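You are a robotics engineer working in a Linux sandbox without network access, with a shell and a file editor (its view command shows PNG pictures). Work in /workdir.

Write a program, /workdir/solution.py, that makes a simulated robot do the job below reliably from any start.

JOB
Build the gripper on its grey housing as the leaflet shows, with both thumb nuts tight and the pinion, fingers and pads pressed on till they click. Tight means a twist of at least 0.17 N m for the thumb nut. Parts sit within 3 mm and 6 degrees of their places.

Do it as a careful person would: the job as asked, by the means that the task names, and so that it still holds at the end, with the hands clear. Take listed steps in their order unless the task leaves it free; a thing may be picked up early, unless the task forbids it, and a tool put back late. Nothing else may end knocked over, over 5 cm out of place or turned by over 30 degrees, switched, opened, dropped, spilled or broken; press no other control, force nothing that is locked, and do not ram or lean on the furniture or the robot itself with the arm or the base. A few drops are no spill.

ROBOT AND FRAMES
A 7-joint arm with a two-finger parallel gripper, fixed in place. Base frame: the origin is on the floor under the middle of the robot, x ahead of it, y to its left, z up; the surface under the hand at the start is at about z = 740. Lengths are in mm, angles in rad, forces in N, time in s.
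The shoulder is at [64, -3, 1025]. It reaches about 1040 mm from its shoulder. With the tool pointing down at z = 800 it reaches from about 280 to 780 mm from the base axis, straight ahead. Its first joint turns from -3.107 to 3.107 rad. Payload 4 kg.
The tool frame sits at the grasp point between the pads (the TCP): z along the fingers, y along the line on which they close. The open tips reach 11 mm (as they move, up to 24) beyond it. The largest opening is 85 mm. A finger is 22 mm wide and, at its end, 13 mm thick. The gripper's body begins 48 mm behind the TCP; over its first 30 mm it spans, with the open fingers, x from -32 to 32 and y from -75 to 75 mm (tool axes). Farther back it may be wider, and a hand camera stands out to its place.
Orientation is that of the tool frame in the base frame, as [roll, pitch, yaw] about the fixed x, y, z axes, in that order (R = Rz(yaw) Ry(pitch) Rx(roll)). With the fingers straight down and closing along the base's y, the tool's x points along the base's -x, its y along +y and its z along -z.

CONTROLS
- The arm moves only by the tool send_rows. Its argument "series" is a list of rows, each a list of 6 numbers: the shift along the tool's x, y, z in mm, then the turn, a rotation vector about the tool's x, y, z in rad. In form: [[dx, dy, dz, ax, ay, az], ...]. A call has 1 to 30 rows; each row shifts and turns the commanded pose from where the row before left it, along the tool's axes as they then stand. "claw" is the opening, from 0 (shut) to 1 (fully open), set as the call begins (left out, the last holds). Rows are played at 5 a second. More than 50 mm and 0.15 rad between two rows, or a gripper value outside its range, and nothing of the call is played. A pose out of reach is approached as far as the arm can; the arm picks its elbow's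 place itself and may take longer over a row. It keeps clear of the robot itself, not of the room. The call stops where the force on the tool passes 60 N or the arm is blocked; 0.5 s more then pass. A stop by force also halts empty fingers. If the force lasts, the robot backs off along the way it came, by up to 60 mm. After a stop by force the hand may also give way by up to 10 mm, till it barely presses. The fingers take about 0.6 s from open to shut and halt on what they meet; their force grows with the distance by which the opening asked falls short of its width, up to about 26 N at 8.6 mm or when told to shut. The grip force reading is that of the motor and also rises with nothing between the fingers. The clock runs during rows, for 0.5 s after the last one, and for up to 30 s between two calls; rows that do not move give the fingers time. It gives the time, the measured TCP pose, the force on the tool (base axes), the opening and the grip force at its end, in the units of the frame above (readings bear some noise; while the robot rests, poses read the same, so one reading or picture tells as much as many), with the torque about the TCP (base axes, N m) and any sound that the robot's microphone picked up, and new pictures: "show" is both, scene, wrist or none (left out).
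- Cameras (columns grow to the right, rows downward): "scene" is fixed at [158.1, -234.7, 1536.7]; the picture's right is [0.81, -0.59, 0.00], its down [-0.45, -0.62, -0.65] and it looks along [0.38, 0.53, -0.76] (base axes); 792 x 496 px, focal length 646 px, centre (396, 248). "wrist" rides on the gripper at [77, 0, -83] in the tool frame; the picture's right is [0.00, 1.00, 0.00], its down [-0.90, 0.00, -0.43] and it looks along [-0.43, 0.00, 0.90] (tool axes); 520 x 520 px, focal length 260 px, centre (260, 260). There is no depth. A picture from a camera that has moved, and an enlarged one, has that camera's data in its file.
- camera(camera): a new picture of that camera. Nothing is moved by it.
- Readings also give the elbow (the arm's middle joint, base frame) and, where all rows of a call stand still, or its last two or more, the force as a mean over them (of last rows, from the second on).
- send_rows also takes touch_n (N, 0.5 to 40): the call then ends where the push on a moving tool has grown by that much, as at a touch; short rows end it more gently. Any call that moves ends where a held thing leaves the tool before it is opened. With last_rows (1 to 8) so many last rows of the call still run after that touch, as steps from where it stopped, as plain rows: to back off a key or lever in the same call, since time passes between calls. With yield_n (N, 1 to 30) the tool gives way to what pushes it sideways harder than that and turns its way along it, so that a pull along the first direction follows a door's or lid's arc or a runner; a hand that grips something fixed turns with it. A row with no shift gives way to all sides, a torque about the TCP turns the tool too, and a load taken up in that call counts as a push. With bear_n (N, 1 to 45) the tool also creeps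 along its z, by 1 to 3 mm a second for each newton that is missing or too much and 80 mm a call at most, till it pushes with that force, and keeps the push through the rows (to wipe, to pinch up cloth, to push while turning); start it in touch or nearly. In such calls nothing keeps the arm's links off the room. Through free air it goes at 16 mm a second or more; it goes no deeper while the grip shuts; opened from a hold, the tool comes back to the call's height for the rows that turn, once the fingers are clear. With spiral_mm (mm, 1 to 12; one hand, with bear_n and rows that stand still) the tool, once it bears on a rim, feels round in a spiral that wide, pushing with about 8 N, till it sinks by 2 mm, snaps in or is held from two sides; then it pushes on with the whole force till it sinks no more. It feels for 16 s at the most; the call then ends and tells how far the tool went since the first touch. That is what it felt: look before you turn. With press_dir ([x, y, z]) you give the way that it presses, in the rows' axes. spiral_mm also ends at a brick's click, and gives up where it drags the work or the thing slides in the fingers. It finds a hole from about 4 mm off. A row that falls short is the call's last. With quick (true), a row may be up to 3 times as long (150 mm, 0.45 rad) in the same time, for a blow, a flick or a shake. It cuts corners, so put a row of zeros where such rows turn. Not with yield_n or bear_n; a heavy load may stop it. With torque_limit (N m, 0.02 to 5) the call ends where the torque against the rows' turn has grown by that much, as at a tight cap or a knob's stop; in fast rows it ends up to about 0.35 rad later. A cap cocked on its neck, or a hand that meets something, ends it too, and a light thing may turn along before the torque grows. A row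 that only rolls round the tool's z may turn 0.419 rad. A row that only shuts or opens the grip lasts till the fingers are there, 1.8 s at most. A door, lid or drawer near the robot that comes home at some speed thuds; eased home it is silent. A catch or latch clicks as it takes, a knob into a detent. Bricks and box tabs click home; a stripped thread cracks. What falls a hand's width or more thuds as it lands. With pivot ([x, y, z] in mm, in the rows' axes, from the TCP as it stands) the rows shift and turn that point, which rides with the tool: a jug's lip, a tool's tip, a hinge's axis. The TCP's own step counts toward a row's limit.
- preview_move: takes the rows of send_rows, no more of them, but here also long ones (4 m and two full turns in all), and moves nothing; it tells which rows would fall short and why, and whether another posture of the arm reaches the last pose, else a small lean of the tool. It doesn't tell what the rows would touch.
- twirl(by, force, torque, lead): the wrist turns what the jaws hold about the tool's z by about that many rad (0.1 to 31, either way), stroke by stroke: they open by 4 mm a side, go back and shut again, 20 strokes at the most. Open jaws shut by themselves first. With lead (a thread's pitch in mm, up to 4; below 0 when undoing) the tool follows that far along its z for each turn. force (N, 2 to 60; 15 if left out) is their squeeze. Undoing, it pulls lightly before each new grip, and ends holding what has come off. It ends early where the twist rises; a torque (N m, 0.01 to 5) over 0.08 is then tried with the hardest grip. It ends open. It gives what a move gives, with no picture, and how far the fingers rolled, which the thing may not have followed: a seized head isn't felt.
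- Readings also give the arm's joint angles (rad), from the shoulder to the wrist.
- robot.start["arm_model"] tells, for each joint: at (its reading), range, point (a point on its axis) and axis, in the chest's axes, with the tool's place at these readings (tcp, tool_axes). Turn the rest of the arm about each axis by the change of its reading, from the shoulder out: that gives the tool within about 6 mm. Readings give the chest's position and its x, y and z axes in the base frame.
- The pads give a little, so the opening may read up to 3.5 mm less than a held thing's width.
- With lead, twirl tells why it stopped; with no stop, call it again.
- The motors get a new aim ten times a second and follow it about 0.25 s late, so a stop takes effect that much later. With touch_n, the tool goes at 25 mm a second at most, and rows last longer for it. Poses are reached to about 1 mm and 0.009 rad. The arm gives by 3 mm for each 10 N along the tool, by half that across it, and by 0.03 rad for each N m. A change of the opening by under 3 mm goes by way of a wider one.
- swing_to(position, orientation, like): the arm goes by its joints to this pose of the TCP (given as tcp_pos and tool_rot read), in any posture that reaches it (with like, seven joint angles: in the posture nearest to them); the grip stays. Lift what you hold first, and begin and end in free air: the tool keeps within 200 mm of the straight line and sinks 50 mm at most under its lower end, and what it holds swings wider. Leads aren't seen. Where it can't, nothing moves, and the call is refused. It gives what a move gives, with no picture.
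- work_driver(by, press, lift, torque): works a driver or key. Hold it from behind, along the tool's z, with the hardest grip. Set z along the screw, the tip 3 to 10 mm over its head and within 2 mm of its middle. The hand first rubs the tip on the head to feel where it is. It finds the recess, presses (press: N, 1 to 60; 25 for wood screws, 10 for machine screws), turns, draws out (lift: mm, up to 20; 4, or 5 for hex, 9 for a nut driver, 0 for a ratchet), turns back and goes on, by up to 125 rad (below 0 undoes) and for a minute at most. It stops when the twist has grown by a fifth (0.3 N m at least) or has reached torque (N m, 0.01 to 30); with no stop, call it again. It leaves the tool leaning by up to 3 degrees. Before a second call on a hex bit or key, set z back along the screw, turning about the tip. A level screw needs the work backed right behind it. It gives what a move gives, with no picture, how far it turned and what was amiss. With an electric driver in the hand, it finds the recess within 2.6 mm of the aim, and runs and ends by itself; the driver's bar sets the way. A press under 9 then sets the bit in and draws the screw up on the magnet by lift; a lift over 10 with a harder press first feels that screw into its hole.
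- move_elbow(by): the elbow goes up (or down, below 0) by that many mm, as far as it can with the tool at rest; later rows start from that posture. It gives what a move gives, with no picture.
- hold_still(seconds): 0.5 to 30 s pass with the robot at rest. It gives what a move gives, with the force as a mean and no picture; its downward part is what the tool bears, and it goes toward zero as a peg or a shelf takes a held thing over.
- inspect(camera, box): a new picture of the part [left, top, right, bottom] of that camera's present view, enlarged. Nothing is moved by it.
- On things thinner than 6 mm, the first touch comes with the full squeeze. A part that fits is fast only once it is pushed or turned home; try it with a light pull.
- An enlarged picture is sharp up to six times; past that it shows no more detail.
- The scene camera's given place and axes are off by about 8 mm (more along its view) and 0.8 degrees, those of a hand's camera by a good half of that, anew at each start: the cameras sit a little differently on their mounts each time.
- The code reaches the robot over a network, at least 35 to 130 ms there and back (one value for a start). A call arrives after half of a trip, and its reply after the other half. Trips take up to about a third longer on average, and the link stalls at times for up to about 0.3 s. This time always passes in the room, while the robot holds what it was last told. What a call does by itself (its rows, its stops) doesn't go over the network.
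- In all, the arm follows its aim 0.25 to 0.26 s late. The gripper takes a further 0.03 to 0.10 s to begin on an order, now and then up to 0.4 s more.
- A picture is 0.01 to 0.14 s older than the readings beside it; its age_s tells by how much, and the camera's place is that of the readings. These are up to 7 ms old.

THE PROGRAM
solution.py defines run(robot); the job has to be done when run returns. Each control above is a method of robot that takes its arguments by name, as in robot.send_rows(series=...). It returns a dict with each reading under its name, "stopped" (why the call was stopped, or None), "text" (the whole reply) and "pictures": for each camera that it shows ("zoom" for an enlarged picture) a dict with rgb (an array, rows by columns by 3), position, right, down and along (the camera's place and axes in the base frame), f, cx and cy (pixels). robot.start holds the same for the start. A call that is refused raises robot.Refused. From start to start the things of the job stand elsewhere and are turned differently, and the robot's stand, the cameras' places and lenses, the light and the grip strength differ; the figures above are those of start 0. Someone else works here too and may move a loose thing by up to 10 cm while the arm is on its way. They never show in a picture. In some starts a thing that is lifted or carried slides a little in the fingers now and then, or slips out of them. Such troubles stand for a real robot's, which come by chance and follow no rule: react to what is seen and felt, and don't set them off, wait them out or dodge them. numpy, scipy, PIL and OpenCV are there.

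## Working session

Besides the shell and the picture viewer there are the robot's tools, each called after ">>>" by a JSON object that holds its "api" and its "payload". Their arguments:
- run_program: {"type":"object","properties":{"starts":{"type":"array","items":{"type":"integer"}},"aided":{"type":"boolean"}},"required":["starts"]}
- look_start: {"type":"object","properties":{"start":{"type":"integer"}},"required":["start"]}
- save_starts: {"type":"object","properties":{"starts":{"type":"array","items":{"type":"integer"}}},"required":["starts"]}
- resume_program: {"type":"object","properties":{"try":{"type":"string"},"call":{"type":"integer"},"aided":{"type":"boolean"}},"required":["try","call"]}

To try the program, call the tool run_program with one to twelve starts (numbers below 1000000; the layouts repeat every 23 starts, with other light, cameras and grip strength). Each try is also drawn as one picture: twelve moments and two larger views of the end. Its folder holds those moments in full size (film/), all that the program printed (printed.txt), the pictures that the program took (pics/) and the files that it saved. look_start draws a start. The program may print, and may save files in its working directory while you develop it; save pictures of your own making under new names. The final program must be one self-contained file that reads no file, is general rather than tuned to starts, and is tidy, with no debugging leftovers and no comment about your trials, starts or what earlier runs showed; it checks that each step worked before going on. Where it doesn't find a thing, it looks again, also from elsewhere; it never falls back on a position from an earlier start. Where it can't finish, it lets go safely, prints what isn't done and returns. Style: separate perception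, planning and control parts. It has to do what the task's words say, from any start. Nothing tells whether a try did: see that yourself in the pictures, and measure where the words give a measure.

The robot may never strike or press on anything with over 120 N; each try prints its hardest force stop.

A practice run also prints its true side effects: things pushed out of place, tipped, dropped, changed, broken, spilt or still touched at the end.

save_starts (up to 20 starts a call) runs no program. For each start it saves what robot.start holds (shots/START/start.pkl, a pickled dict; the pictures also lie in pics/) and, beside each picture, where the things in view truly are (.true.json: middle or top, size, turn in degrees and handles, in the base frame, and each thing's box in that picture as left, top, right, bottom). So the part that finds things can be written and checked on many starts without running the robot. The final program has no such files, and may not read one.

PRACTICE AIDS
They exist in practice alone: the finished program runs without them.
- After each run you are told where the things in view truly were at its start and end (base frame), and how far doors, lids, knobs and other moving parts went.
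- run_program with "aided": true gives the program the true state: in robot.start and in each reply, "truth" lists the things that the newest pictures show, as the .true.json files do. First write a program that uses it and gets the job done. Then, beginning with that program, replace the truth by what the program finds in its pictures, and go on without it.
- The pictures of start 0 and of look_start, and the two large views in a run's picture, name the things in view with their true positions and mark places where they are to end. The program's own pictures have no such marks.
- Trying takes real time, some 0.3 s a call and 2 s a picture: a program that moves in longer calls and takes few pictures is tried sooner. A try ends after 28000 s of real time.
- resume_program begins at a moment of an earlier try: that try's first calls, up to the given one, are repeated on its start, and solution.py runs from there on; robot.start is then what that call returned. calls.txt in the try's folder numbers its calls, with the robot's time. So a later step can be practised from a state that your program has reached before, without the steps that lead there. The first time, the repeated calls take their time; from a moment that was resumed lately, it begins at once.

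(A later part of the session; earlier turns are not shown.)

>>> {"api": "run_program", "payload": {"starts": [31,34,35,39,42,44,29,36]}}

```text
start 31: the program ran to its end; ended at 1066 s after 380 calls; force stops 0; side effects: none; picture: runs/024_start31/film.png
truly, at the start (base frame, mm): servo middle [467.0, 304.0, 764.0], turned 132.0 degrees; slotted cover middle [608.0, 183.0, 744.0], turned 91.0 degrees; toothed rack middle [414.0, 427.0, 757.0], turned -106.0 degrees; toothed rack middle [651.0, -137.0, 757.0], turned -97.0 degrees; pinion middle [551.0, 333.0, 749.0], turned 124.0 degrees; gripper finger middle [667.0, 344.0, 783.0], turned 78.0 degrees; rubber pad middle [490.0, 353.0, 752.0], turned -85.0 degrees; thumb nut middle [501.0, -179.0, 747.0], turned 101.0 degrees; gripper finger middle [447.0, 209.0, 783.0], turned -134.0 degrees; sensor pad middle [419.0, 31.0, 752.0], turned 103.0 degrees; thumb nut middle [585.0, -9.0, 747.0], turned -87.0 degrees; leaflet middle [863.0, 158.0, 873.0], turned -91.0 degrees
truly, at the end (base frame, mm): slotted cover middle [523.0, 171.0, 819.0], turned 90.0 degrees; toothed rack middle [511.0, 171.0, 821.0], turned -90.0 degrees; toothed rack middle [532.0, 170.0, 821.0], turned 90.0 degrees; pinion middle [522.0, 170.0, 816.0], turned 116.0 degrees; gripper finger middle [522.0, 209.0, 867.0], turned 90.0 degrees; rubber pad middle [522.0, 209.0, 904.0], turned -90.0 degrees; thumb nut middle [522.0, 250.0, 830.0], turned -169.0 degrees; gripper finger middle [522.0, 132.0, 867.0], turned -90.0 degrees; sensor pad middle [522.0, 132.0, 904.0], turned 90.0 degrees; thumb nut middle [522.0, 90.0, 830.0], turned -33.0 degrees; leaflet middle [863.0, 158.0, 873.0], turned -91.0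 degrees
2
  looked 0.1s unsure: []
  confirm rubber pad 0.87/0.95/0.72 ([-0.74, 0.36, -0.0], [0.0, -0.0, -0.014]) d065_confirm_rubber_pad
  fitting rubber pad 0.0s (16.3, 30, 27, 0.02, [0.0, 0.0, 0.0])
    #360 send_1 claw=0.356 t=1028 p=[483.9, 350.2, 898.8] F=[-0.02, 0.15, 0.0] M=0.0 o=30.0 j3=-0.03 j7=-0.02
    #361 swing  t=1031 p=[489.4, 352.5, 880.6] F=[0.1, -0.4, -0.8] M=0.03 o=30.0 j3=0.01 j7=-0.61
    #362 send_3 touch_n=8 t=1034 p=[489.5, 352.5, 798.4] F=[1.0, -0.5, 0.1] M=-0.01 o=30.0 j3=0.01 j7=-0.60
  confirm rubber pad 0.86/0.87/1.00 ([0.35, -0.1, 0.0], [-0.0, 0.0, 0.018]) d066_confirm_rubber_pad
    #364 swing  t=1036 p=[490.1, 352.9, 796.7] F=[-0.2, -0.7, -0.7] M=0.02 o=30.0 j3=0.00 j7=-0.59
    #365 send_7 touch_n=5 t=1038 p=[489.2, 353.0, 769.9] F=[0.0, 0.3, 0.5] M=-0.03 o=30.0 j3=0.00 j7=-0.59
    #366 send_1 claw=0 t=1039 p=[489.4, 352.8, 770.0] F=[0.13, -0.08, 0.04] M=0.0 o=15.8 j3=0.00 j7=-0.59
    #367 send_2  t=1040 p=[490.4, 352.2, 794.4] F=[0.1, 0.5, -1.0] M=-0.02 o=15.8 j3=0.00 j7=-0.59
    #368 send_15  t=1043 p=[521.1, 207.2, 961.9] F=[0.4, -0.1, -0.9] M=0.03 o=15.8 j3=0.03 j7=-0.41
    #369 swing  t=1044 p=[521.3, 209.1, 961.7] F=[0.3, 0.2, 0.2] M=-0.01 o=15.8 j3=-0.00 j7=-0.43
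    #370 send_1 touch_n=8 t=1045 p=[520.5, 208.4, 949.5] F=[0.4, -0.5, 0.4] M=0.02 o=15.8 j3=-0.00 j7=-0.42
  inhand rubber pad [('0.76/0.87/0.84', [-0.15, 0.1, -0.5], [0.0, 0.0, -0.0]), ('0.92/0.93/0.84', [-0.19, 0.1, -0.2], [0.001, 0.023, -0.0])] d067_hand_rubber_pad
    #372 swing  t=1046 p=[521.9, 209.3, 943.0] F=[-0.2, 0.0, -0.9] M=-0.03 o=15.8 j3=-0.01 j7=-0.41
    #373 send_11 touch_n=3 t=1049 p=[523.5, 209.1, 922.4] F=[0.2, -0.5, 0.3] M=0.03 o=15.8 j3=-0.01 j7=-0.41 heard: snap stopped in row 11: TOUCH; t
  insert True ([0.18, -1.28, 0.7], [-0.0, -0.001, 0.0]) ['snap']
    #374 send_1 claw=0.28 t=1050 p=[523.5, 209.1, 922.3] F=[0.06, -0.09, 0.07] M=-0.01 o=24.0 j3=-0.01 j7=-0.41
    #375 send_2  t=1051 p=[524.6, 209.0, 948.7] F=[0.3, -0.1, -0.6] M=-0.03 o=24.0 j3=-0.01 j7=-0.41
== rubber pad (call 375, t=1051, cpu 44)
    #376 send_1  t=1052 p=[522.6, 209.4, 972.4] F=[-0.3, 0.3, 0.4] M=0.01 o=24.0 j3=-0.01 j7=-0.42
    #377 swing  t=1056 p=[523.6, 211.9, 1001.2] F=[-0.1, 0.4, -0.2] M=0.03 o=24.0 j3=0.03 j7=-1.55
    #379 swing  t=1066 p=[522.5, 206.1, 1001.2] F=[0.5, -0.3, 0.2] M=-0.01 o=24.0 j3=-0.04 j7=1.56
  onseat rubber pad 0.98/1.00/1.00 views=2 off [-0.84, -0.38, 1.36] [-0.0, -0.0, 0.1] d068_seat_rubber_pad
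The gripper is built.
cpu 43.984959786

start 34: the program ran to its end; ended at 1200 s after 412 calls; force stops 0; side effects: none; picture: runs/024_start34/film.png
truly, at the start (base frame, mm): servo middle [251.0, 568.0, 764.0], turned -125.0 degrees; slotted cover middle [498.0, 549.0, 744.0], turned -169.0 degrees; toothed rack middle [299.0, 416.0, 757.0], turned -35.0 degrees; toothed rack middle [681.0, 442.0, 757.0], turned 134.0 degrees; pinion middle [334.0, 503.0, 749.0], turned 5.0 degrees; gripper finger middle [328.0, 299.0, 783.0], turned 80.0 degrees; rubber pad middle [342.0, 702.0, 752.0], turned 150.0 degrees; thumb nut middle [614.0, 434.0, 747.0], turned -73.0 degrees; gripper finger middle [659.0, 344.0, 783.0], turned -48.0 degrees; sensor pad middle [567.0, 284.0, 752.0], turned 0.0 degrees; thumb nut middle [506.0, 314.0, 747.0], turned -167.0 degrees
truly, at the end (base frame, mm): slotted cover middle [461.0, 419.0, 819.0], turned -45.0 degrees; toothed rack middle [453.0, 412.0, 821.0], turned -45.0 degrees; toothed rack middle [469.0, 425.0, 821.0], turned 135.0 degrees; pinion middle [461.0, 418.0, 816.0], turned 30.0 degrees; gripper finger middle [434.0, 446.0, 867.0], turned 135.0 degrees; rubber pad middle [434.0, 446.0, 904.0], turned 135.0 degrees; thumb nut middle [518.0, 362.0, 830.0], turned -18.0 degrees; gripper finger middle [489.0, 391.0, 867.0], turned -45.0 degrees; sensor pad middle [489.0, 391.0, 904.0], turned -45.0 degrees; thumb nut middle [405.0, 475.0, 830.0], turned 9.0 degrees; leaflet middle [695.0, 669.0, 873.0], turned -46.0 degrees
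nsure: []
  confirm rubber pad 0.88/0.86/0.69 ([0.21, 1.03, -0.0], [-0.0, 0.0, 0.013]) d067_confirm_rubber_pad
  fitting rubber pad 0.0s (16.3, 30, 27, 0.0, [0.0, 0.0, 0.0])
    #392 send_1 claw=0.356 t=1163 p=[231.5, 449.3, 900.9] F=[0.1, 0.24, -0.19] M=0.03 o=30.6 j3=-0.05 j7=-0.01
    #393 swing  t=1164 p=[233.9, 457.3, 881.0] F=[-0.2, 0.3, 0.2] M=0.02 o=30.6 j3=-0.04 j7=-0.03
    #394 send_3 touch_n=8 t=1168 p=[234.3, 456.2, 795.4] F=[-0.5, 0.4, -0.4] M=0.06 o=30.6 j3=-0.01 j7=-0.02
  confirm rubber pad 0.88/0.97/1.00 ([-0.21, -0.27, -0.0], [-0.0, 0.0, -0.012]) d068_confirm_rubber_pad
    #396 swing  t=1168 p=[233.8, 457.6, 797.2] F=[0.8, 0.5, -1.2] M=-0.02 o=30.6 j3=-0.01 j7=-0.03
    #397 send_7 touch_n=5 t=1170 p=[234.1, 456.8, 770.2] F=[0.8, 0.1, -0.4] M=0.0 o=30.6 j3=-0.01 j7=-0.03
    #398 send_1 claw=0 t=1172 p=[234.1, 456.7, 770.2] F=[-0.03, -0.03, -0.19] M=0.0 o=16.0 j3=-0.01 j7=-0.03
    #399 send_2  t=1172 p=[234.1, 456.4, 795.8] F=[-0.2, -1.4, 0.8] M=-0.02 o=16.0 j3=-0.02 j7=-0.03
    #400 send_17  t=1176 p=[435.4, 445.5, 961.5] F=[-0.7, -0.1, -0.3] M=0.03 o=16.0 j3=0.11 j7=-0.04
    #401 swing  t=1178 p=[433.2, 445.3, 961.8] F=[-0.6, 0.3, 0.6] M=-0.02 o=16.0 j3=-0.01 j7=-0.09
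    #402 send_1 touch_n=8 t=1179 p=[432.6, 446.0, 949.7] F=[0.4, -1.6, 1.0] M=0.01 o=16.0 j3=-0.01 j7=-0.09
  inhand rubber pad [('0.87/0.99/0.84', [-0.01, -0.18, -0.19], [-0.001, 0.0, 0.0]), ('0.97/0.99/0.84', [0.17, -0.18, -0.18], [-0.001, 0.02, 0.0])] d069_hand_rubber_pad
    #404 swing  t=1180 p=[433.3, 445.8, 942.7] F=[0.4, 0.1, -0.1] M=-0.02 o=16.0 j3=-0.01 j7=-0.09
    #405 send_10 touch_n=3 t=1182 p=[433.5, 445.6, 922.4] F=[0.3, -0.4, 1.0] M=0.01 o=16.0 j3=-0.01 j7=-0.09 heard: snap stopped in row 10: TOUCH; t
  insert True ([0.13, 0.01, 0.39], [0.003, -0.001, -0.002]) ['snap']
    #406 send_1 claw=0.282 t=1183 p=[433.5, 445.6, 922.3] F=[0.11, -0.24, 0.16] M=0.01 o=23.8 j3=-0.01 j7=-0.09
    #407 send_2  t=1184 p=[433.6, 445.7, 947.4] F=[0.4, 0.2, -0.1] M=-0.01 o=24.5 j3=-0.01 j7=-0.09
== rubber pad (call 407, t=1184, cpu 31)
    #408 send_1  t=1185 p=[433.7, 445.5, 958.6] F=[-0.2, 0.1, -0.3] M=-0.01 o=24.5 j3=-0.01 j7=-0.09
    #409 swing  t=1190 p=[429.8, 448.2, 1003.5] F=[-0.3, 0.4, -0.4] M=-0.02 o=24.5 j3=0.03 j7=-1.56
    #411 swing  t=1200 p=[437.4, 443.7, 1003.2] F=[0.0, 0.1, -0.7] M=0.0 o=24.5 j3=-0.01 j7=1.57
  onseat rubber pad 0.97/0.97/1.00 views=2 off [-0.65, 0.3, 0.55] [-0.1, -0.0, 0.2] d070_seat_rubber_pad
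The gripper is built.
cpu 31.573274585

start 35: the program ran to its end; ended at 2270 s after 1391 calls; force stops 0; side effects: none; picture: runs/024_start35/film.png
truly, at the start (base frame, mm): servo middle [378.0, -314.0, 764.0], turned -125.0 degrees; slotted cover middle [542.0, -462.0, 744.0], turned 21.0 degrees; toothed rack middle [710.0, -290.0, 757.0], turned 57.0 degrees; toothed rack middle [407.0, -610.0, 757.0], turned 156.0 degrees; pinion middle [753.0, -78.0, 749.0], turned -132.0 degrees; gripper finger middle [421.0, -370.0, 783.0], turned -177.0 degrees; rubber pad middle [868.0, -185.0, 752.0], turned 95.0 degrees; thumb nut middle [596.0, -196.0, 747.0], turned -95.0 degrees; gripper finger middle [610.0, -274.0, 783.0], turned -4.0 degrees; sensor pad middle [367.0, -510.0, 752.0], turned -158.0 degrees; thumb nut middle [293.0, -197.0, 747.0], turned -151.0 degrees
truly, at the end (base frame, mm): servo middle [533.0, -277.0, 790.0], turned 45.0 degrees; slotted cover middle [542.0, -462.0, 744.0], turned 21.0 degrees; toothed rack middle [710.0, -290.0, 757.0], turned 57.0 degrees; toothed rack middle [407.0, -610.0, 757.0], turned 156.0 degrees; pinion middle [647.0, -57.0, 749.0], turned -113.0 degrees; rubber pad middle [868.0, -185.0, 752.0], turned 95.0 degrees; thumb nut middle [540.0, -97.0, 747.0], turned -153.0 degrees; gripper finger middle [548.0, 50.0, 783.0], turned 90.0 degrees; thumb nut middle [293.0, -197.0, 747.0], turned -151.0 degrees
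[-0.1, -0.9, -0.3] M=0.01 o=15.8 j3=0.03 j7=0.00
    #1373 swing  t=2243 p=[524.7, -284.0, 875.1] F=[0.1, -0.4, -0.1] M=0.06 o=15.8 j3=0.03 j7=0.01
    #1374 send_1 touch_n=8 t=2244 p=[523.8, -283.9, 862.8] F=[-1.5, 0.0, -0.6] M=-0.05 o=15.8 j3=0.03 j7=0.01
  inhand pinion [('0.50/0.32/0.69', [-0.01, -0.3, -0.16], [0.0, -0.0, -0.001]), ('0.52/0.53/0.64', [-4.44, -0.13, 2.25], [0.0, -0.15, -0.0])] d191_hand_pinion
    #1376 swing  t=2245 p=[524.7, -284.6, 856.4] F=[0.1, -0.3, 0.2] M=0.0 o=15.8 j3=0.03 j7=0.01
    #1377 send_6 touch_n=3 t=2247 p=[524.7, -284.7, 842.6] F=[0.1, -0.9, 1.9] M=-0.03 o=15.8 j3=0.03 j7=0.01
    #1378 send_8 bear_n=8 t=2249 p=[525.2, -285.0, 842.1] F=[-0.64, -0.91, 7.16] M=0.04 o=15.8 j3=0.03 j7=0.01
    #1379 send_8 bear_n=14 t=2251 p=[526.1, -286.3, 842.1] F=[-1.59, -0.6, 13.03] M=-0.02 o=15.8 j3=0.03 j7=0.01
    #1380 send_8 bear_n=22 t=2253 p=[526.8, -287.6, 841.7] F=[-2.31, -0.99, 20.37] M=-0.04 o=15.8 j3=0.03 j7=0.02
  insert False ([4.26, -2.39, -3.42], [0.003, -0.019, -0.002]) []
    #1381 send_4  t=2255 p=[524.4, -284.4, 850.3] F=[-0.7, 0.0, 0.5] M=-0.03 o=15.8 j3=0.03 j7=0.01
    #1382 send_4  t=2256 p=[523.4, -279.7, 866.5] F=[1.2, 0.0, -0.6] M=0.0 o=15.8 j3=0.04 j7=0.01
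Trouble: a move did not get through (it fell short).
    #1383 send_1  t=2257 p=[523.3, -280.6, 887.2] F=[-0.3, -0.1, 0.6] M=0.0 o=15.8 j3=0.04 j7=0.01
    #1384 send_16  t=2261 p=[648.3, -59.3, 841.6] F=[0.2, 0.7, -0.2] M=-0.01 o=15.8 j3=-0.09 j7=0.05
    #1385 swing  t=2262 p=[647.7, -58.5, 841.7] F=[-0.3, -0.9, -1.0] M=0.02 o=15.8 j3=-0.04 j7=0.08
    #1386 send_2 touch_n=8 t=2264 p=[647.4, -58.5, 792.8] F=[0.2, 0.3, -1.1] M=-0.01 o=15.1 j3=-0.04 j7=0.08
  inhand pinion [('0.56/0.49/0.67', [-0.01, -0.18, -0.11], [0.0, -0.0, -0.0]), ('0.55/0.50/0.65', [-1.2, -0.18, 0.36], [0.001, -0.063, -0.0])] d192_hand_pinion
    #1388 send_8 touch_n=3 t=2267 p=[647.7, -58.3, 780.9] F=[-0.3, 0.3, 0.7] M=0.0 o=15.1 j3=-0.03 j7=0.08 stopped in row 7: TOUCH; th
    #1389 send_1 claw=0.272 t=2268 p=[647.7, -58.3, 780.8] F=[0.05, -0.03, 0.01] M=0.02 o=23.2 j3=-0.03 j7=0.08
    #1390 send_2  t=2269 p=[647.3, -59.1, 806.6] F=[0.1, -0.2, 0.3] M=0.02 o=23.2 j3=-0.04 j7=0.08
    #1391 send_3  t=2270 p=[647.0, -59.7, 878.3] F=[-1.4, -0.1, -0.2] M=0.01 o=23.2 j3=-0.04 j7=0.09
Stopped: the pinion could not be fitted.
Not done: pinion, blue rack, red rack, cover, thumb nut at the blue end, thumb nut at the red end, blue finger, red finger, sensor pad, rubber pad
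cpu 102.339301458

start 39: the program ran to its end; ended at 1057 s after 370 calls; force stops 0; side effects: none; picture: runs/024_start39/film.png
truly, at the start (base frame, mm): servo middle [380.0, -678.0, 764.0], turned -158.0 degrees; slotted cover middle [185.0, -425.0, 744.0], turned 50.0 degrees; toothed rack middle [527.0, -474.0, 757.0], turned 57.0 degrees; toothed rack middle [-46.0, -643.0, 757.0], turned -138.0 degrees; pinion middle [425.0, -601.0, 749.0], turned -64.0 degrees; gripper finger middle [357.0, -360.0, 783.0], turned 82.0 degrees; rubber pad middle [315.0, -594.0, 752.0], turned 108.0 degrees; thumb nut middle [383.0, -487.0, 747.0], turned 154.0 degrees; gripper finger middle [52.0, -533.0, 783.0], turned 68.0 degrees; sensor pad middle [33.0, -419.0, 752.0], turned 175.0 degrees; thumb nut middle [81.0, -582.0, 747.0], turned -7.0 degrees
truly, at the end (base frame, mm): servo middle [230.0, -522.0, 790.0], turned -180.0 degrees; slotted cover middle [220.0, -522.0, 819.0], turned -180.0 degrees; toothed rack middle [220.0, -512.0, 821.0], turned 180.0 degrees; toothed rack middle [220.0, -532.0, 821.0], turned 0.0 degrees; pinion middle [220.0, -522.0, 816.0], turned -77.0 degrees; gripper finger middle [258.0, -523.0, 867.0], turned 0.0 degrees; rubber pad middle [258.0, -523.0, 904.0], turned -180.0 degrees; thumb nut middle [140.0, -522.0, 830.0], turned 161.0 degrees; gripper finger middle [182.0, -522.0, 867.0], turned 0.0 degrees; sensor pad middle [182.0, -522.0, 904.0], turned 180.0 degrees; thumb nut middle [300.0, -522.0, 830.0], turned 65.0 degrees; leaflet middle [224.0, -850.0, 873.0], turned 180.0 degrees
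 unsure: []
  confirm rubber pad 0.91/0.89/0.73 ([-0.52, 0.45, -0.0], [0.0, -0.0, 0.026]) d061_confirm_rubber_pad
  fitting rubber pad 0.0s (27, 41, 27, 0.6, [0.0, 0.0, 0.0])
    #350 send_1 claw=0.482 t=1022 p=[313.3, -592.0, 899.9] F=[0.37, -0.06, -0.01] M=-0.03 o=41.5 j3=-0.02 j7=-0.01
    #351 swing  t=1023 p=[315.6, -593.5, 869.1] F=[-0.2, 0.2, 0.4] M=-0.02 o=41.5 j3=0.00 j7=-0.09
    #352 send_3 touch_n=8 t=1027 p=[315.1, -592.3, 797.7] F=[-0.8, -1.3, 0.6] M=0.01 o=41.5 j3=0.01 j7=-0.09
  confirm rubber pad 0.92/0.97/1.00 ([-0.09, 0.03, -0.0], [0.0, 0.0, -0.001]) d062_confirm_rubber_pad
    #354 swing  t=1028 p=[315.5, -593.2, 797.4] F=[-0.4, -0.2, -1.1] M=-0.02 o=41.5 j3=0.01 j7=-0.09
    #355 send_7 touch_n=5 t=1030 p=[315.5, -592.8, 769.9] F=[-0.3, -0.5, -0.4] M=0.02 o=41.5 j3=0.01 j7=-0.09
    #356 send_1 claw=0 t=1031 p=[314.2, -593.2, 769.8] F=[0.12, 0.17, 0.11] M=-0.03 o=26.9 j3=0.01 j7=-0.09
    #357 send_2  t=1032 p=[315.8, -592.9, 795.1] F=[0.2, 0.0, 0.1] M=0.0 o=26.9 j3=0.01 j7=-0.09
    #358 send_20  t=1036 p=[256.4, -522.6, 961.5] F=[-0.4, -0.3, -0.4] M=0.01 o=26.9 j3=-0.26 j7=1.10
    #359 swing  t=1038 p=[257.1, -522.5, 962.0] F=[0.2, 0.8, -0.1] M=0.04 o=26.9 j3=0.01 j7=1.22
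    #360 send_1 touch_n=8 t=1039 p=[256.1, -522.7, 949.8] F=[-0.3, -1.0, -0.7] M=-0.01 o=26.9 j3=0.00 j7=1.22
  inhand rubber pad [('0.97/1.00/1.00', [-0.08, -0.01, 0.2], [0.0, -0.0, -0.0]), ('0.97/1.00/1.00', [-0.18, -0.01, 0.32], [0.0, -0.001, -0.0])] d063_hand_rubber_pad
    #362 swing  t=1040 p=[257.3, -522.2, 943.4] F=[0.2, -0.7, -0.6] M=0.0 o=26.9 j3=0.00 j7=1.21
    #363 send_11 touch_n=3 t=1043 p=[256.7, -522.2, 922.1] F=[-0.1, -0.5, 0.6] M=0.0 o=26.9 j3=0.00 j7=1.22 heard: snap stopped in row 11: TOUCH; t
  insert True ([0.12, -0.37, 0.0], [-0.001, -0.002, 0.0]) ['snap']
    #364 send_1 claw=0.411 t=1044 p=[256.7, -522.1, 921.9] F=[-0.07, 0.29, -0.26] M=-0.02 o=35.9 j3=0.00 j7=1.21
    #365 send_2  t=1045 p=[256.8, -523.0, 946.6] F=[-0.1, 0.4, -0.2] M=0.0 o=35.9 j3=0.01 j7=1.22
== rubber pad (call 365, t=1045, cpu 33)
    #366 send_1  t=1045 p=[255.6, -522.4, 958.8] F=[-0.2, 0.8, 0.0] M=0.01 o=35.9 j3=0.01 j7=1.22
    #367 swing  t=1047 p=[261.6, -522.6, 1001.7] F=[-0.1, 0.7, 0.0] M=-0.01 o=35.9 j3=-0.01 j7=1.56
    #369 swing  t=1057 p=[253.6, -521.6, 1001.5] F=[-0.4, -0.7, -0.8] M=-0.01 o=35.9 j3=-0.01 j7=-1.56
  onseat rubber pad 0.98/1.00/1.00 views=2 off [-0.1, 0.69, 1.26] [-0.1, -0.2, -0.1] d064_seat_rubber_pad
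The gripper is built.
cpu 32.879297629

start 42: the program ran to its end; ended at 1150 s after 440 calls; force stops 0; side effects: none; picture: runs/024_start42/film.png
truly, at the start (base frame, mm): servo middle [557.0, 271.0, 764.0], turned -74.0 degrees; slotted cover middle [527.0, 492.0, 744.0], turned 167.0 degrees; toothed rack middle [251.0, 720.0, 757.0], turned 12.0 degrees; toothed rack middle [404.0, 316.0, 757.0], turned -53.0 degrees; pinion middle [431.0, 603.0, 749.0], turned 144.0 degrees; gripper finger middle [438.0, 684.0, 783.0], turned 26.0 degrees; rubber pad middle [460.0, 340.0, 752.0], turned 68.0 degrees; thumb nut middle [567.0, 172.0, 747.0], turned -99.0 degrees; gripper finger middle [683.0, 296.0, 783.0], turned 38.0 degrees; sensor pad middle [355.0, 245.0, 752.0], turned 91.0 degrees; thumb nut middle [318.0, 437.0, 747.0], turned -37.0 degrees
truly, at the end (base frame, mm): slotted cover middle [461.0, 419.0, 819.0], turned -45.0 degrees; toothed rack middle [453.0, 412.0, 821.0], turned -45.0 degrees; toothed rack middle [469.0, 426.0, 821.0], turned 135.0 degrees; pinion middle [461.0, 419.0, 816.0], turned 134.0 degrees; gripper finger middle [434.0, 446.0, 867.0], turned -45.0 degrees; rubber pad middle [434.0, 446.0, 904.0], turned 135.0 degrees; thumb nut middle [518.0, 362.0, 830.0], turned -30.0 degrees; gripper finger middle [489.0, 391.0, 867.0], turned 135.0 degrees; sensor pad middle [489.0, 391.0, 904.0], turned 135.0 degrees; thumb nut middle [405.0, 475.0, 830.0], turned -59.0 degrees; leaflet middle [660.0, 678.0, 873.0], turned -51.0 degrees
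7=0.01
  looked 0.1s unsure: []
  confirm rubber pad 0.93/0.91/0.72 ([0.29, 0.53, 0.0], [0.0, 0.0, 0.234]) d080_confirm_rubber_pad
  fitting rubber pad 0.0s (16.3, 30, 27, 0.02, [0.0, 0.0, 0.0])
    #420 send_1 claw=0.356 t=1110 p=[455.9, 169.9, 892.9] F=[-0.41, 0.19, -0.04] M=0.02 o=30.0 j3=0.01 j7=0.01
    #421 swing  t=1113 p=[464.2, 175.0, 879.6] F=[0.4, -1.0, 0.2] M=0.0 o=30.0 j3=0.01 j7=-0.55
    #422 send_3 touch_n=8 t=1116 p=[463.9, 174.2, 796.2] F=[-0.3, 0.5, -0.6] M=-0.01 o=30.0 j3=0.01 j7=-0.55
  confirm rubber pad 0.98/0.98/1.00 ([-0.02, 0.2, -0.0], [-0.0, -0.0, 0.001]) d081_confirm_rubber_pad
    #424 swing  t=1117 p=[463.1, 174.3, 795.5] F=[-0.3, -0.4, -0.4] M=0.0 o=30.0 j3=0.01 j7=-0.55
    #425 send_7 touch_n=5 t=1119 p=[463.3, 174.3, 768.1] F=[0.5, 0.6, 0.2] M=0.04 o=30.0 j3=0.01 j7=-0.55
    #426 send_1 claw=0 t=1120 p=[463.4, 174.6, 768.3] F=[0.17, -0.12, 0.12] M=0.0 o=16.3 j3=0.01 j7=-0.55
    #427 send_2  t=1121 p=[463.9, 174.3, 794.0] F=[0.0, 0.8, -0.2] M=-0.01 o=16.3 j3=0.01 j7=-0.55
    #428 send_21  t=1126 p=[434.8, 446.9, 960.3] F=[-0.2, 0.6, 0.1] M=0.03 o=16.3 j3=-0.22 j7=-0.18
    #429 swing  t=1128 p=[433.7, 445.6, 959.4] F=[-0.1, -0.2, 0.2] M=-0.01 o=16.3 j3=-0.01 j7=-0.09
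    #430 send_1 touch_n=8 t=1129 p=[434.1, 446.0, 947.0] F=[-0.8, 0.4, 0.5] M=0.01 o=16.3 j3=-0.01 j7=-0.09
  inhand rubber pad [('0.68/0.78/0.84', [0.02, 0.18, -0.23], [0.0, 0.0, -0.0]), ('0.78/0.77/0.84', [0.25, 0.18, -0.27], [0.0, 0.021, -0.0])] d082_hand_rubber_pad
    #432 swing  t=1130 p=[434.2, 446.2, 941.0] F=[0.4, 0.8, -0.2] M=-0.01 o=16.3 j3=-0.01 j7=-0.09
    #433 send_11 touch_n=3 t=1133 p=[433.6, 445.9, 920.4] F=[-0.7, -0.4, 0.2] M=-0.02 o=16.3 j3=-0.01 j7=-0.09 heard: snap stopped in row 11: TOUCH; t
  insert True ([-0.0, 0.08, 0.54], [-0.0, 0.0, -0.003]) ['snap']
    #434 send_1 claw=0.286 t=1134 p=[433.5, 445.9, 920.3] F=[0.04, -0.05, 0.26] M=0.02 o=24.1 j3=-0.01 j7=-0.09
    #435 send_2  t=1134 p=[434.1, 445.4, 945.8] F=[0.0, 0.1, -0.2] M=0.03 o=24.1 j3=-0.01 j7=-0.09
== rubber pad (call 435, t=1134, cpu 39)
    #436 send_1  t=1135 p=[433.6, 445.9, 969.6] F=[0.5, 0.3, -0.2] M=-0.02 o=24.1 j3=-0.02 j7=-0.09
    #437 swing  t=1140 p=[429.7, 447.7, 994.2] F=[-0.7, 0.2, -0.2] M=0.01 o=24.1 j3=0.02 j7=-1.56
    #439 swing  t=1150 p=[438.5, 444.0, 994.3] F=[0.0, -0.5, 0.3] M=-0.02 o=24.1 j3=-0.03 j7=1.57
  onseat rubber pad 0.99/1.00/1.00 views=2 off [-0.59, 0.62, 0.33] [0.0, -0.1, -0.4] d083_seat_rubber_pad
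The gripper is built.
cpu 39.548177888

start 44: the program ran to its end; ended at 1156 s after 392 calls; force stops 0; side effects: none; picture: runs/024_start44/film.png
truly, at the start (base frame, mm): servo middle [305.0, 355.0, 764.0], turned -33.0 degrees; slotted cover middle [579.0, 438.0, 744.0], turned 123.0 degrees; toothed rack middle [239.0, 559.0, 757.0], turned 111.0 degrees; toothed rack middle [482.0, 241.0, 757.0], turned -120.0 degrees; pinion middle [248.0, 688.0, 749.0], turned -85.0 degrees; gripper finger middle [390.0, 372.0, 783.0], turned -96.0 degrees; rubber pad middle [357.0, 589.0, 752.0], turned -83.0 degrees; thumb nut middle [340.0, 432.0, 747.0], turned -5.0 degrees; gripper finger middle [757.0, 290.0, 783.0], turned -2.0 degrees; sensor pad middle [681.0, 311.0, 752.0], turned -155.0 degrees; thumb nut middle [398.0, 251.0, 747.0], turned -119.0 degrees
truly, at the end (base frame, mm): slotted cover middle [462.0, 419.0, 819.0], turned 135.0 degrees; toothed rack middle [454.0, 410.0, 821.0], turned -45.0 degrees; toothed rack middle [469.0, 425.0, 821.0], turned 135.0 degrees; pinion middle [461.0, 418.0, 816.0], turned -120.0 degrees; gripper finger middle [435.0, 444.0, 867.0], turned 135.0 degrees; rubber pad middle [435.0, 444.0, 904.0], turned -45.0 degrees; thumb nut middle [518.0, 362.0, 830.0], turned 72.0 degrees; gripper finger middle [488.0, 391.0, 867.0], turned -45.0 degrees; sensor pad middle [488.0, 391.0, 904.0], turned 135.0 degrees; thumb nut middle [405.0, 475.0, 830.0], turned -66.0 degrees; leaflet middle [651.0, 647.0, 873.0], turned -44.0 degrees
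 looked 0.1s unsure: []
  confirm rubber pad 0.80/0.77/0.81 ([0.01, 0.39, 0.0], [0.0, 0.0, -0.007]) d066_confirm_rubber_pad
  fitting rubber pad 0.0s (16.3, 30, 27, 0.06, [0.0, 0.0, 0.0])
    #372 send_1 claw=0.356 t=1114 p=[350.6, 581.1, 899.1] F=[-0.1, 0.06, 0.19] M=0.01 o=29.8 j3=-0.01 j7=0.00
    #373 swing  t=1117 p=[357.0, 588.7, 880.6] F=[0.1, 0.0, -0.6] M=0.01 o=29.8 j3=0.02 j7=-0.99
    #374 send_3 touch_n=8 t=1121 p=[356.0, 586.8, 795.8] F=[-0.6, 0.8, 0.5] M=-0.02 o=29.8 j3=0.02 j7=-0.99
  confirm rubber pad 0.93/0.92/1.00 ([0.74, 0.32, 0.0], [-0.0, -0.0, 0.002]) d067_confirm_rubber_pad
    #376 swing  t=1122 p=[356.3, 589.4, 796.2] F=[0.7, -0.3, -0.4] M=-0.02 o=29.8 j3=0.02 j7=-0.99
    #377 send_7 touch_n=5 t=1124 p=[355.7, 589.9, 769.8] F=[-0.4, 0.1, 0.5] M=0.01 o=29.8 j3=0.02 j7=-0.99
    #378 send_1 claw=0 t=1126 p=[355.8, 589.8, 769.8] F=[-0.03, -0.13, -0.27] M=0.0 o=16.0 j3=0.02 j7=-0.99
    #379 send_2  t=1127 p=[355.9, 591.0, 795.5] F=[0.0, 0.0, -0.2] M=-0.01 o=16.0 j3=0.02 j7=-0.99
    #380 send_16  t=1131 p=[433.3, 444.2, 961.0] F=[-0.6, 0.2, -0.3] M=0.01 o=16.0 j3=-0.14 j7=-0.15
    #381 swing  t=1132 p=[434.5, 443.7, 961.7] F=[0.1, -0.1, 0.2] M=0.01 o=16.0 j3=-0.01 j7=-0.08
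    #382 send_1 touch_n=8 t=1133 p=[433.5, 443.5, 949.7] F=[0.4, -0.9, 0.7] M=0.0 o=16.0 j3=-0.01 j7=-0.08
  inhand rubber pad [('0.84/0.84/0.84', [0.14, -0.22, -0.12], [0.0, 0.0, -0.0]), ('0.86/0.86/0.85', [0.77, -0.2, -0.75], [0.0, 0.005, -0.0])] d068_hand_rubber_pad
    #384 swing  t=1134 p=[434.9, 443.6, 943.1] F=[-0.5, -0.4, 0.5] M=-0.02 o=16.0 j3=-0.01 j7=-0.08
    #385 send_11 touch_n=3 t=1137 p=[435.5, 444.0, 921.6] F=[-0.4, 0.0, 0.7] M=0.01 o=16.0 j3=-0.01 j7=-0.08 heard: snap stopped in row 11: TOUCH; t
  insert True ([-0.36, -0.61, -0.08], [-0.0, -0.002, 0.004]) ['snap']
    #386 send_1 claw=0.282 t=1138 p=[435.0, 444.1, 921.6] F=[0.38, -0.01, 0.04] M=-0.02 o=23.8 j3=-0.01 j7=-0.08
    #387 send_2  t=1140 p=[433.7, 445.0, 945.7] F=[0.4, -0.1, -0.7] M=0.03 o=23.8 j3=-0.02 j7=-0.09
== rubber pad (call 387, t=1140, cpu 45)
    #388 send_1  t=1140 p=[433.6, 444.9, 958.0] F=[-0.4, 0.5, 0.5] M=0.01 o=23.8 j3=-0.02 j7=-0.09
    #389 swing  t=1146 p=[432.4, 449.2, 1000.5] F=[0.0, 0.2, 0.1] M=-0.02 o=23.8 j3=0.03 j7=-1.57
    #391 swing  t=1156 p=[438.2, 440.4, 1000.4] F=[-0.7, -0.2, -0.1] M=-0.01 o=23.8 j3=-0.03 j7=1.57
  onseat rubber pad 0.98/0.99/1.00 views=2 off [1.17, -0.28, 1.04] [0.0, 0.0, 0.2] d069_seat_rubber_pad
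The gripper is built.
cpu 45.011423972

start 29: the program ran to its end; ended at 1181 s after 445 calls; force stops 0; side effects: none; picture: runs/024_start29/film.png
truly, at the start (base frame, mm): servo middle [586.0, -168.0, 764.0], turned 44.0 degrees; slotted cover middle [623.0, -441.0, 744.0], turned 45.0 degrees; toothed rack middle [466.0, -148.0, 757.0], turned 178.0 degrees; toothed rack middle [625.0, -326.0, 757.0], turned 24.0 degrees; pinion middle [886.0, -163.0, 749.0], turned 113.0 degrees; gripper finger middle [686.0, -220.0, 783.0], turned -42.0 degrees; rubber pad middle [536.0, -193.0, 752.0], turned -43.0 degrees; thumb nut middle [426.0, -387.0, 747.0], turned -111.0 degrees; gripper finger middle [411.0, -517.0, 783.0], turned -133.0 degrees; sensor pad middle [352.0, -274.0, 752.0], turned 102.0 degrees; thumb nut middle [483.0, -580.0, 747.0], turned -111.0 degrees
truly, at the end (base frame, mm): slotted cover middle [525.0, -284.0, 819.0], turned 45.0 degrees; toothed rack middle [517.0, -277.0, 821.0], turned -135.0 degrees; toothed rack middle [532.0, -292.0, 821.0], turned 45.0 degrees; pinion middle [524.0, -284.0, 816.0], turned 173.0 degrees; gripper finger middle [552.0, -258.0, 867.0], turned -135.0 degrees; rubber pad middle [552.0, -258.0, 904.0], turned 45.0 degrees; thumb nut middle [581.0, -227.0, 830.0], turned 13.0 degrees; gripper finger middle [498.0, -312.0, 867.0], turned -135.0 degrees; sensor pad middle [498.0, -312.0, 904.0], turned 45.0 degrees; thumb nut middle [468.0, -341.0, 830.0], turned -31.0 degrees; leaflet middle [726.0, -554.0, 873.0], turned -137.0 degrees
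aw=0.356 t=1139 p=[496.9, -113.1, 888.2] F=[-0.08, 0.0, 0.28] M=-0.02 o=30.1 j3=0.01 j7=0.02
    #424 swing  t=1143 p=[510.4, -113.8, 880.9] F=[0.1, 0.1, -0.5] M=0.03 o=30.1 j3=0.04 j7=-1.30
    #425 send_3 touch_n=8 t=1147 p=[510.8, -113.5, 795.9] F=[0.3, 0.7, 0.1] M=-0.04 o=30.1 j3=0.04 j7=-1.28
  confirm rubber pad 0.95/0.98/1.00 ([-0.29, -0.2, 0.0], [0.0, -0.0, 0.003]) d076_confirm_rubber_pad
    #427 swing  t=1148 p=[511.0, -113.3, 797.3] F=[0.1, -0.2, 0.1] M=0.02 o=30.1 j3=0.04 j7=-1.29
    #428 send_7 touch_n=5 t=1150 p=[510.3, -113.9, 770.4] F=[-0.1, -0.6, 0.0] M=-0.01 o=30.1 j3=0.04 j7=-1.28
    #429 send_1 claw=0 t=1151 p=[510.3, -113.9, 770.4] F=[0.05, 0.25, 0.11] M=-0.02 o=16.1 j3=0.04 j7=-1.28
    #430 send_2  t=1152 p=[509.9, -112.8, 794.5] F=[-0.2, 1.0, 0.6] M=0.03 o=16.1 j3=0.03 j7=-1.30
    #431 send_16  t=1156 p=[550.7, -257.7, 962.6] F=[0.2, 0.2, 0.0] M=-0.04 o=16.1 j3=-0.15 j7=-0.37
    #432 swing  t=1157 p=[551.6, -256.6, 962.4] F=[0.0, -0.5, 0.0] M=0.03 o=16.1 j3=0.01 j7=-0.30
    #433 send_1 touch_n=8 t=1158 p=[551.8, -256.9, 950.4] F=[0.8, -0.2, -0.6] M=0.01 o=16.1 j3=0.01 j7=-0.30
  inhand rubber pad [('0.74/0.82/1.00', [-0.06, 0.05, -0.52], [-0.0, 0.0, 0.0]), ('0.83/0.83/1.00', [0.05, 0.04, -0.42], [-0.0, 0.021, 0.0])] d077_hand_rubber_pad
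    #435 swing  t=1159 p=[551.6, -256.8, 942.3] F=[0.7, -0.9, -0.3] M=0.02 o=16.1 j3=0.01 j7=-0.30
    #436 send_10 touch_n=3 t=1161 p=[552.1, -257.2, 939.1] F=[0.4, 1.0, 0.5] M=0.0 o=16.1 j3=0.01 j7=-0.30 stopped in row 4: TOUCH; th
    #437 send_10 touch_n=4 t=1163 p=[551.2, -257.5, 922.6] F=[0.1, -0.4, 3.8] M=-0.02 o=16.1 j3=0.01 j7=-0.30 heard: snap
  insert True ([0.19, 0.05, 0.72], [0.002, 0.001, -0.001]) ['snap']
    #438 send_2  t=1164 p=[551.2, -257.5, 922.6] F=[0.1, 0.0, 2.6] M=0.02 o=16.1 j3=0.01 j7=-0.30
    #439 send_1 claw=0.284 t=1165 p=[551.4, -257.4, 921.4] F=[-0.38, 0.05, 0.57] M=0.01 o=24.0 j3=0.01 j7=-0.30
    #440 send_2  t=1166 p=[550.1, -256.6, 945.8] F=[-0.1, -0.3, 0.3] M=-0.03 o=24.0 j3=0.01 j7=-0.30
== rubber pad (call 440, t=1166, cpu 43)
    #441 send_1  t=1167 p=[550.8, -256.6, 969.4] F=[0.5, 0.1, 0.1] M=0.02 o=24.0 j3=0.01 j7=-0.30
    #442 swing  t=1171 p=[553.1, -248.9, 990.7] F=[1.0, -0.1, -0.2] M=0.02 o=24.0 j3=0.05 j7=-1.56
    #444 swing  t=1181 p=[549.0, -265.9, 990.9] F=[0.8, 0.7, 0.0] M=0.01 o=24.0 j3=-0.04 j7=1.57
  onseat rubber pad 0.97/0.99/1.00 views=2 off [0.46, 0.41, 1.17] [0.1, -0.0, -0.2] d078_seat_rubber_pad
The gripper is built.
cpu 43.070818614

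start 36: the program ran to its end; ended at 1203 s after 419 calls; force stops 0; side effects: none; picture: runs/024_start36/film.png
truly, at the start (base frame, mm): servo middle [451.0, -6.0, 764.0], turned -117.0 degrees; slotted cover middle [641.0, 237.0, 744.0], turned 135.0 degrees; toothed rack middle [387.0, 190.0, 757.0], turned 72.0 degrees; toothed rack middle [467.0, -132.0, 757.0], turned -29.0 degrees; pinion middle [415.0, 504.0, 749.0], turned 139.0 degrees; gripper finger middle [641.0, 552.0, 783.0], turned 16.0 degrees; rubber pad middle [382.0, 324.0, 752.0], turned 155.0 degrees; thumb nut middle [306.0, 32.0, 747.0], turned 90.0 degrees; gripper finger middle [534.0, 389.0, 783.0], turned 26.0 degrees; sensor pad middle [428.0, 99.0, 752.0], turned -46.0 degrees; thumb nut middle [573.0, -140.0, 747.0], turned 67.0 degrees
truly, at the end (base frame, mm): servo middle [522.0, 230.0, 790.0], turned -91.0 degrees; slotted cover middle [523.0, 220.0, 819.0], turned -90.0 degrees; toothed rack middle [511.0, 220.0, 821.0], turned -90.0 degrees; toothed rack middle [533.0, 219.0, 821.0], turned 90.0 degrees; pinion middle [522.0, 220.0, 816.0], turned 115.0 degrees; gripper finger middle [522.0, 258.0, 867.0], turned -90.0 degrees; rubber pad middle [522.0, 258.0, 904.0], turned 90.0 degrees; thumb nut middle [522.0, 300.0, 830.0], turned 152.0 degrees; gripper finger middle [522.0, 181.0, 867.0], turned -90.0 degrees; sensor pad middle [522.0, 181.0, 904.0], turned -90.0 degrees; thumb nut middle [522.0, 140.0, 830.0], turned 138.0 degrees; leaflet middle [871.0, 237.0, 873.0], turned -90.0 degrees
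0.01
  looked 0.1s unsure: []
  confirm rubber pad 0.83/1.00/0.69 ([-0.8, 0.15, -0.0], [-0.0, -0.0, -0.003]) d069_confirm_rubber_pad
  fitting rubber pad 0.0s (16.3, 30, 27, 0.01, [0.0, 0.0, 0.0])
    #399 send_1 claw=0.356 t=1165 p=[381.0, 315.8, 905.6] F=[-0.32, -0.27, -0.15] M=0.04 o=30.2 j3=0.00 j7=0.01
    #400 swing  t=1166 p=[381.6, 323.9, 880.7] F=[0.1, 0.4, -0.7] M=-0.04 o=30.2 j3=-0.02 j7=0.33
    #401 send_3 touch_n=8 t=1170 p=[381.2, 324.2, 797.0] F=[0.1, -0.8, 0.2] M=0.0 o=30.2 j3=-0.02 j7=0.31
  confirm rubber pad 0.99/1.00/1.00 ([0.12, 0.08, 0.0], [0.0, 0.0, 0.009]) d070_confirm_rubber_pad
    #403 swing  t=1171 p=[381.3, 323.6, 797.1] F=[-0.9, 0.7, 0.1] M=0.0 o=30.2 j3=-0.03 j7=0.32
    #404 send_7 touch_n=5 t=1174 p=[381.9, 323.2, 770.0] F=[-0.4, 0.1, -0.3] M=0.01 o=30.2 j3=-0.02 j7=0.32
    #405 send_1 claw=0 t=1174 p=[382.0, 323.2, 769.9] F=[0.0, 0.12, -0.01] M=0.0 o=16.1 j3=-0.03 j7=0.33
    #406 send_2  t=1176 p=[380.8, 324.3, 795.6] F=[-0.3, 0.6, -1.0] M=0.04 o=16.1 j3=-0.03 j7=0.32
    #407 send_16  t=1179 p=[521.9, 259.0, 961.9] F=[0.2, -0.3, 0.4] M=0.0 o=16.1 j3=0.28 j7=-0.38
    #408 swing  t=1181 p=[521.3, 258.4, 962.3] F=[0.1, 0.2, -1.8] M=0.01 o=16.1 j3=0.00 j7=-0.51
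    #409 send_1 touch_n=8 t=1182 p=[521.3, 259.5, 950.2] F=[1.0, 0.4, -0.4] M=0.04 o=16.1 j3=0.00 j7=-0.51
  inhand rubber pad [('0.90/0.92/0.84', [-0.06, -0.25, -0.22], [0.0, 0.0, -0.0]), ('0.83/0.81/0.84', [-0.09, -0.27, -0.06], [0.0, 0.01, -0.0])] d071_hand_rubber_pad
    #411 swing  t=1183 p=[522.1, 257.9, 942.6] F=[0.4, -0.2, -0.5] M=-0.06 o=16.1 j3=0.00 j7=-0.51
    #412 send_10 touch_n=3 t=1186 p=[522.1, 257.7, 922.2] F=[0.1, -0.3, 0.8] M=0.01 o=16.1 j3=0.00 j7=-0.51 heard: snap stopped in row 10: TOUCH; t
  insert True ([-0.42, -0.23, 0.42], [0.003, 0.001, -0.002]) ['snap']
    #413 send_1 claw=0.284 t=1187 p=[522.1, 257.7, 922.1] F=[-0.06, -0.07, 0.06] M=0.01 o=24.4 j3=0.00 j7=-0.51
    #414 send_2  t=1188 p=[522.0, 258.2, 947.5] F=[-0.2, 0.5, -0.1] M=-0.01 o=24.4 j3=0.00 j7=-0.51
== rubber pad (call 414, t=1188, cpu 37)
    #415 send_1  t=1189 p=[522.4, 257.4, 970.6] F=[-0.2, 0.3, 0.1] M=-0.02 o=24.4 j3=0.00 j7=-0.51
    #416 swing  t=1193 p=[516.4, 257.1, 1007.9] F=[-0.8, 0.4, -0.5] M=0.04 o=24.4 j3=0.01 j7=-1.56
    #418 swing  t=1203 p=[528.8, 258.9, 1007.5] F=[0.3, 0.8, -0.2] M=0.02 o=24.4 j3=-0.03 j7=1.56
  onseat rubber pad 0.98/0.99/1.00 views=2 off [-0.09, -0.16, 1.32] [-0.2, -0.1, -0.2] d072_seat_rubber_pad
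The gripper is built.
cpu 37.105448375
```

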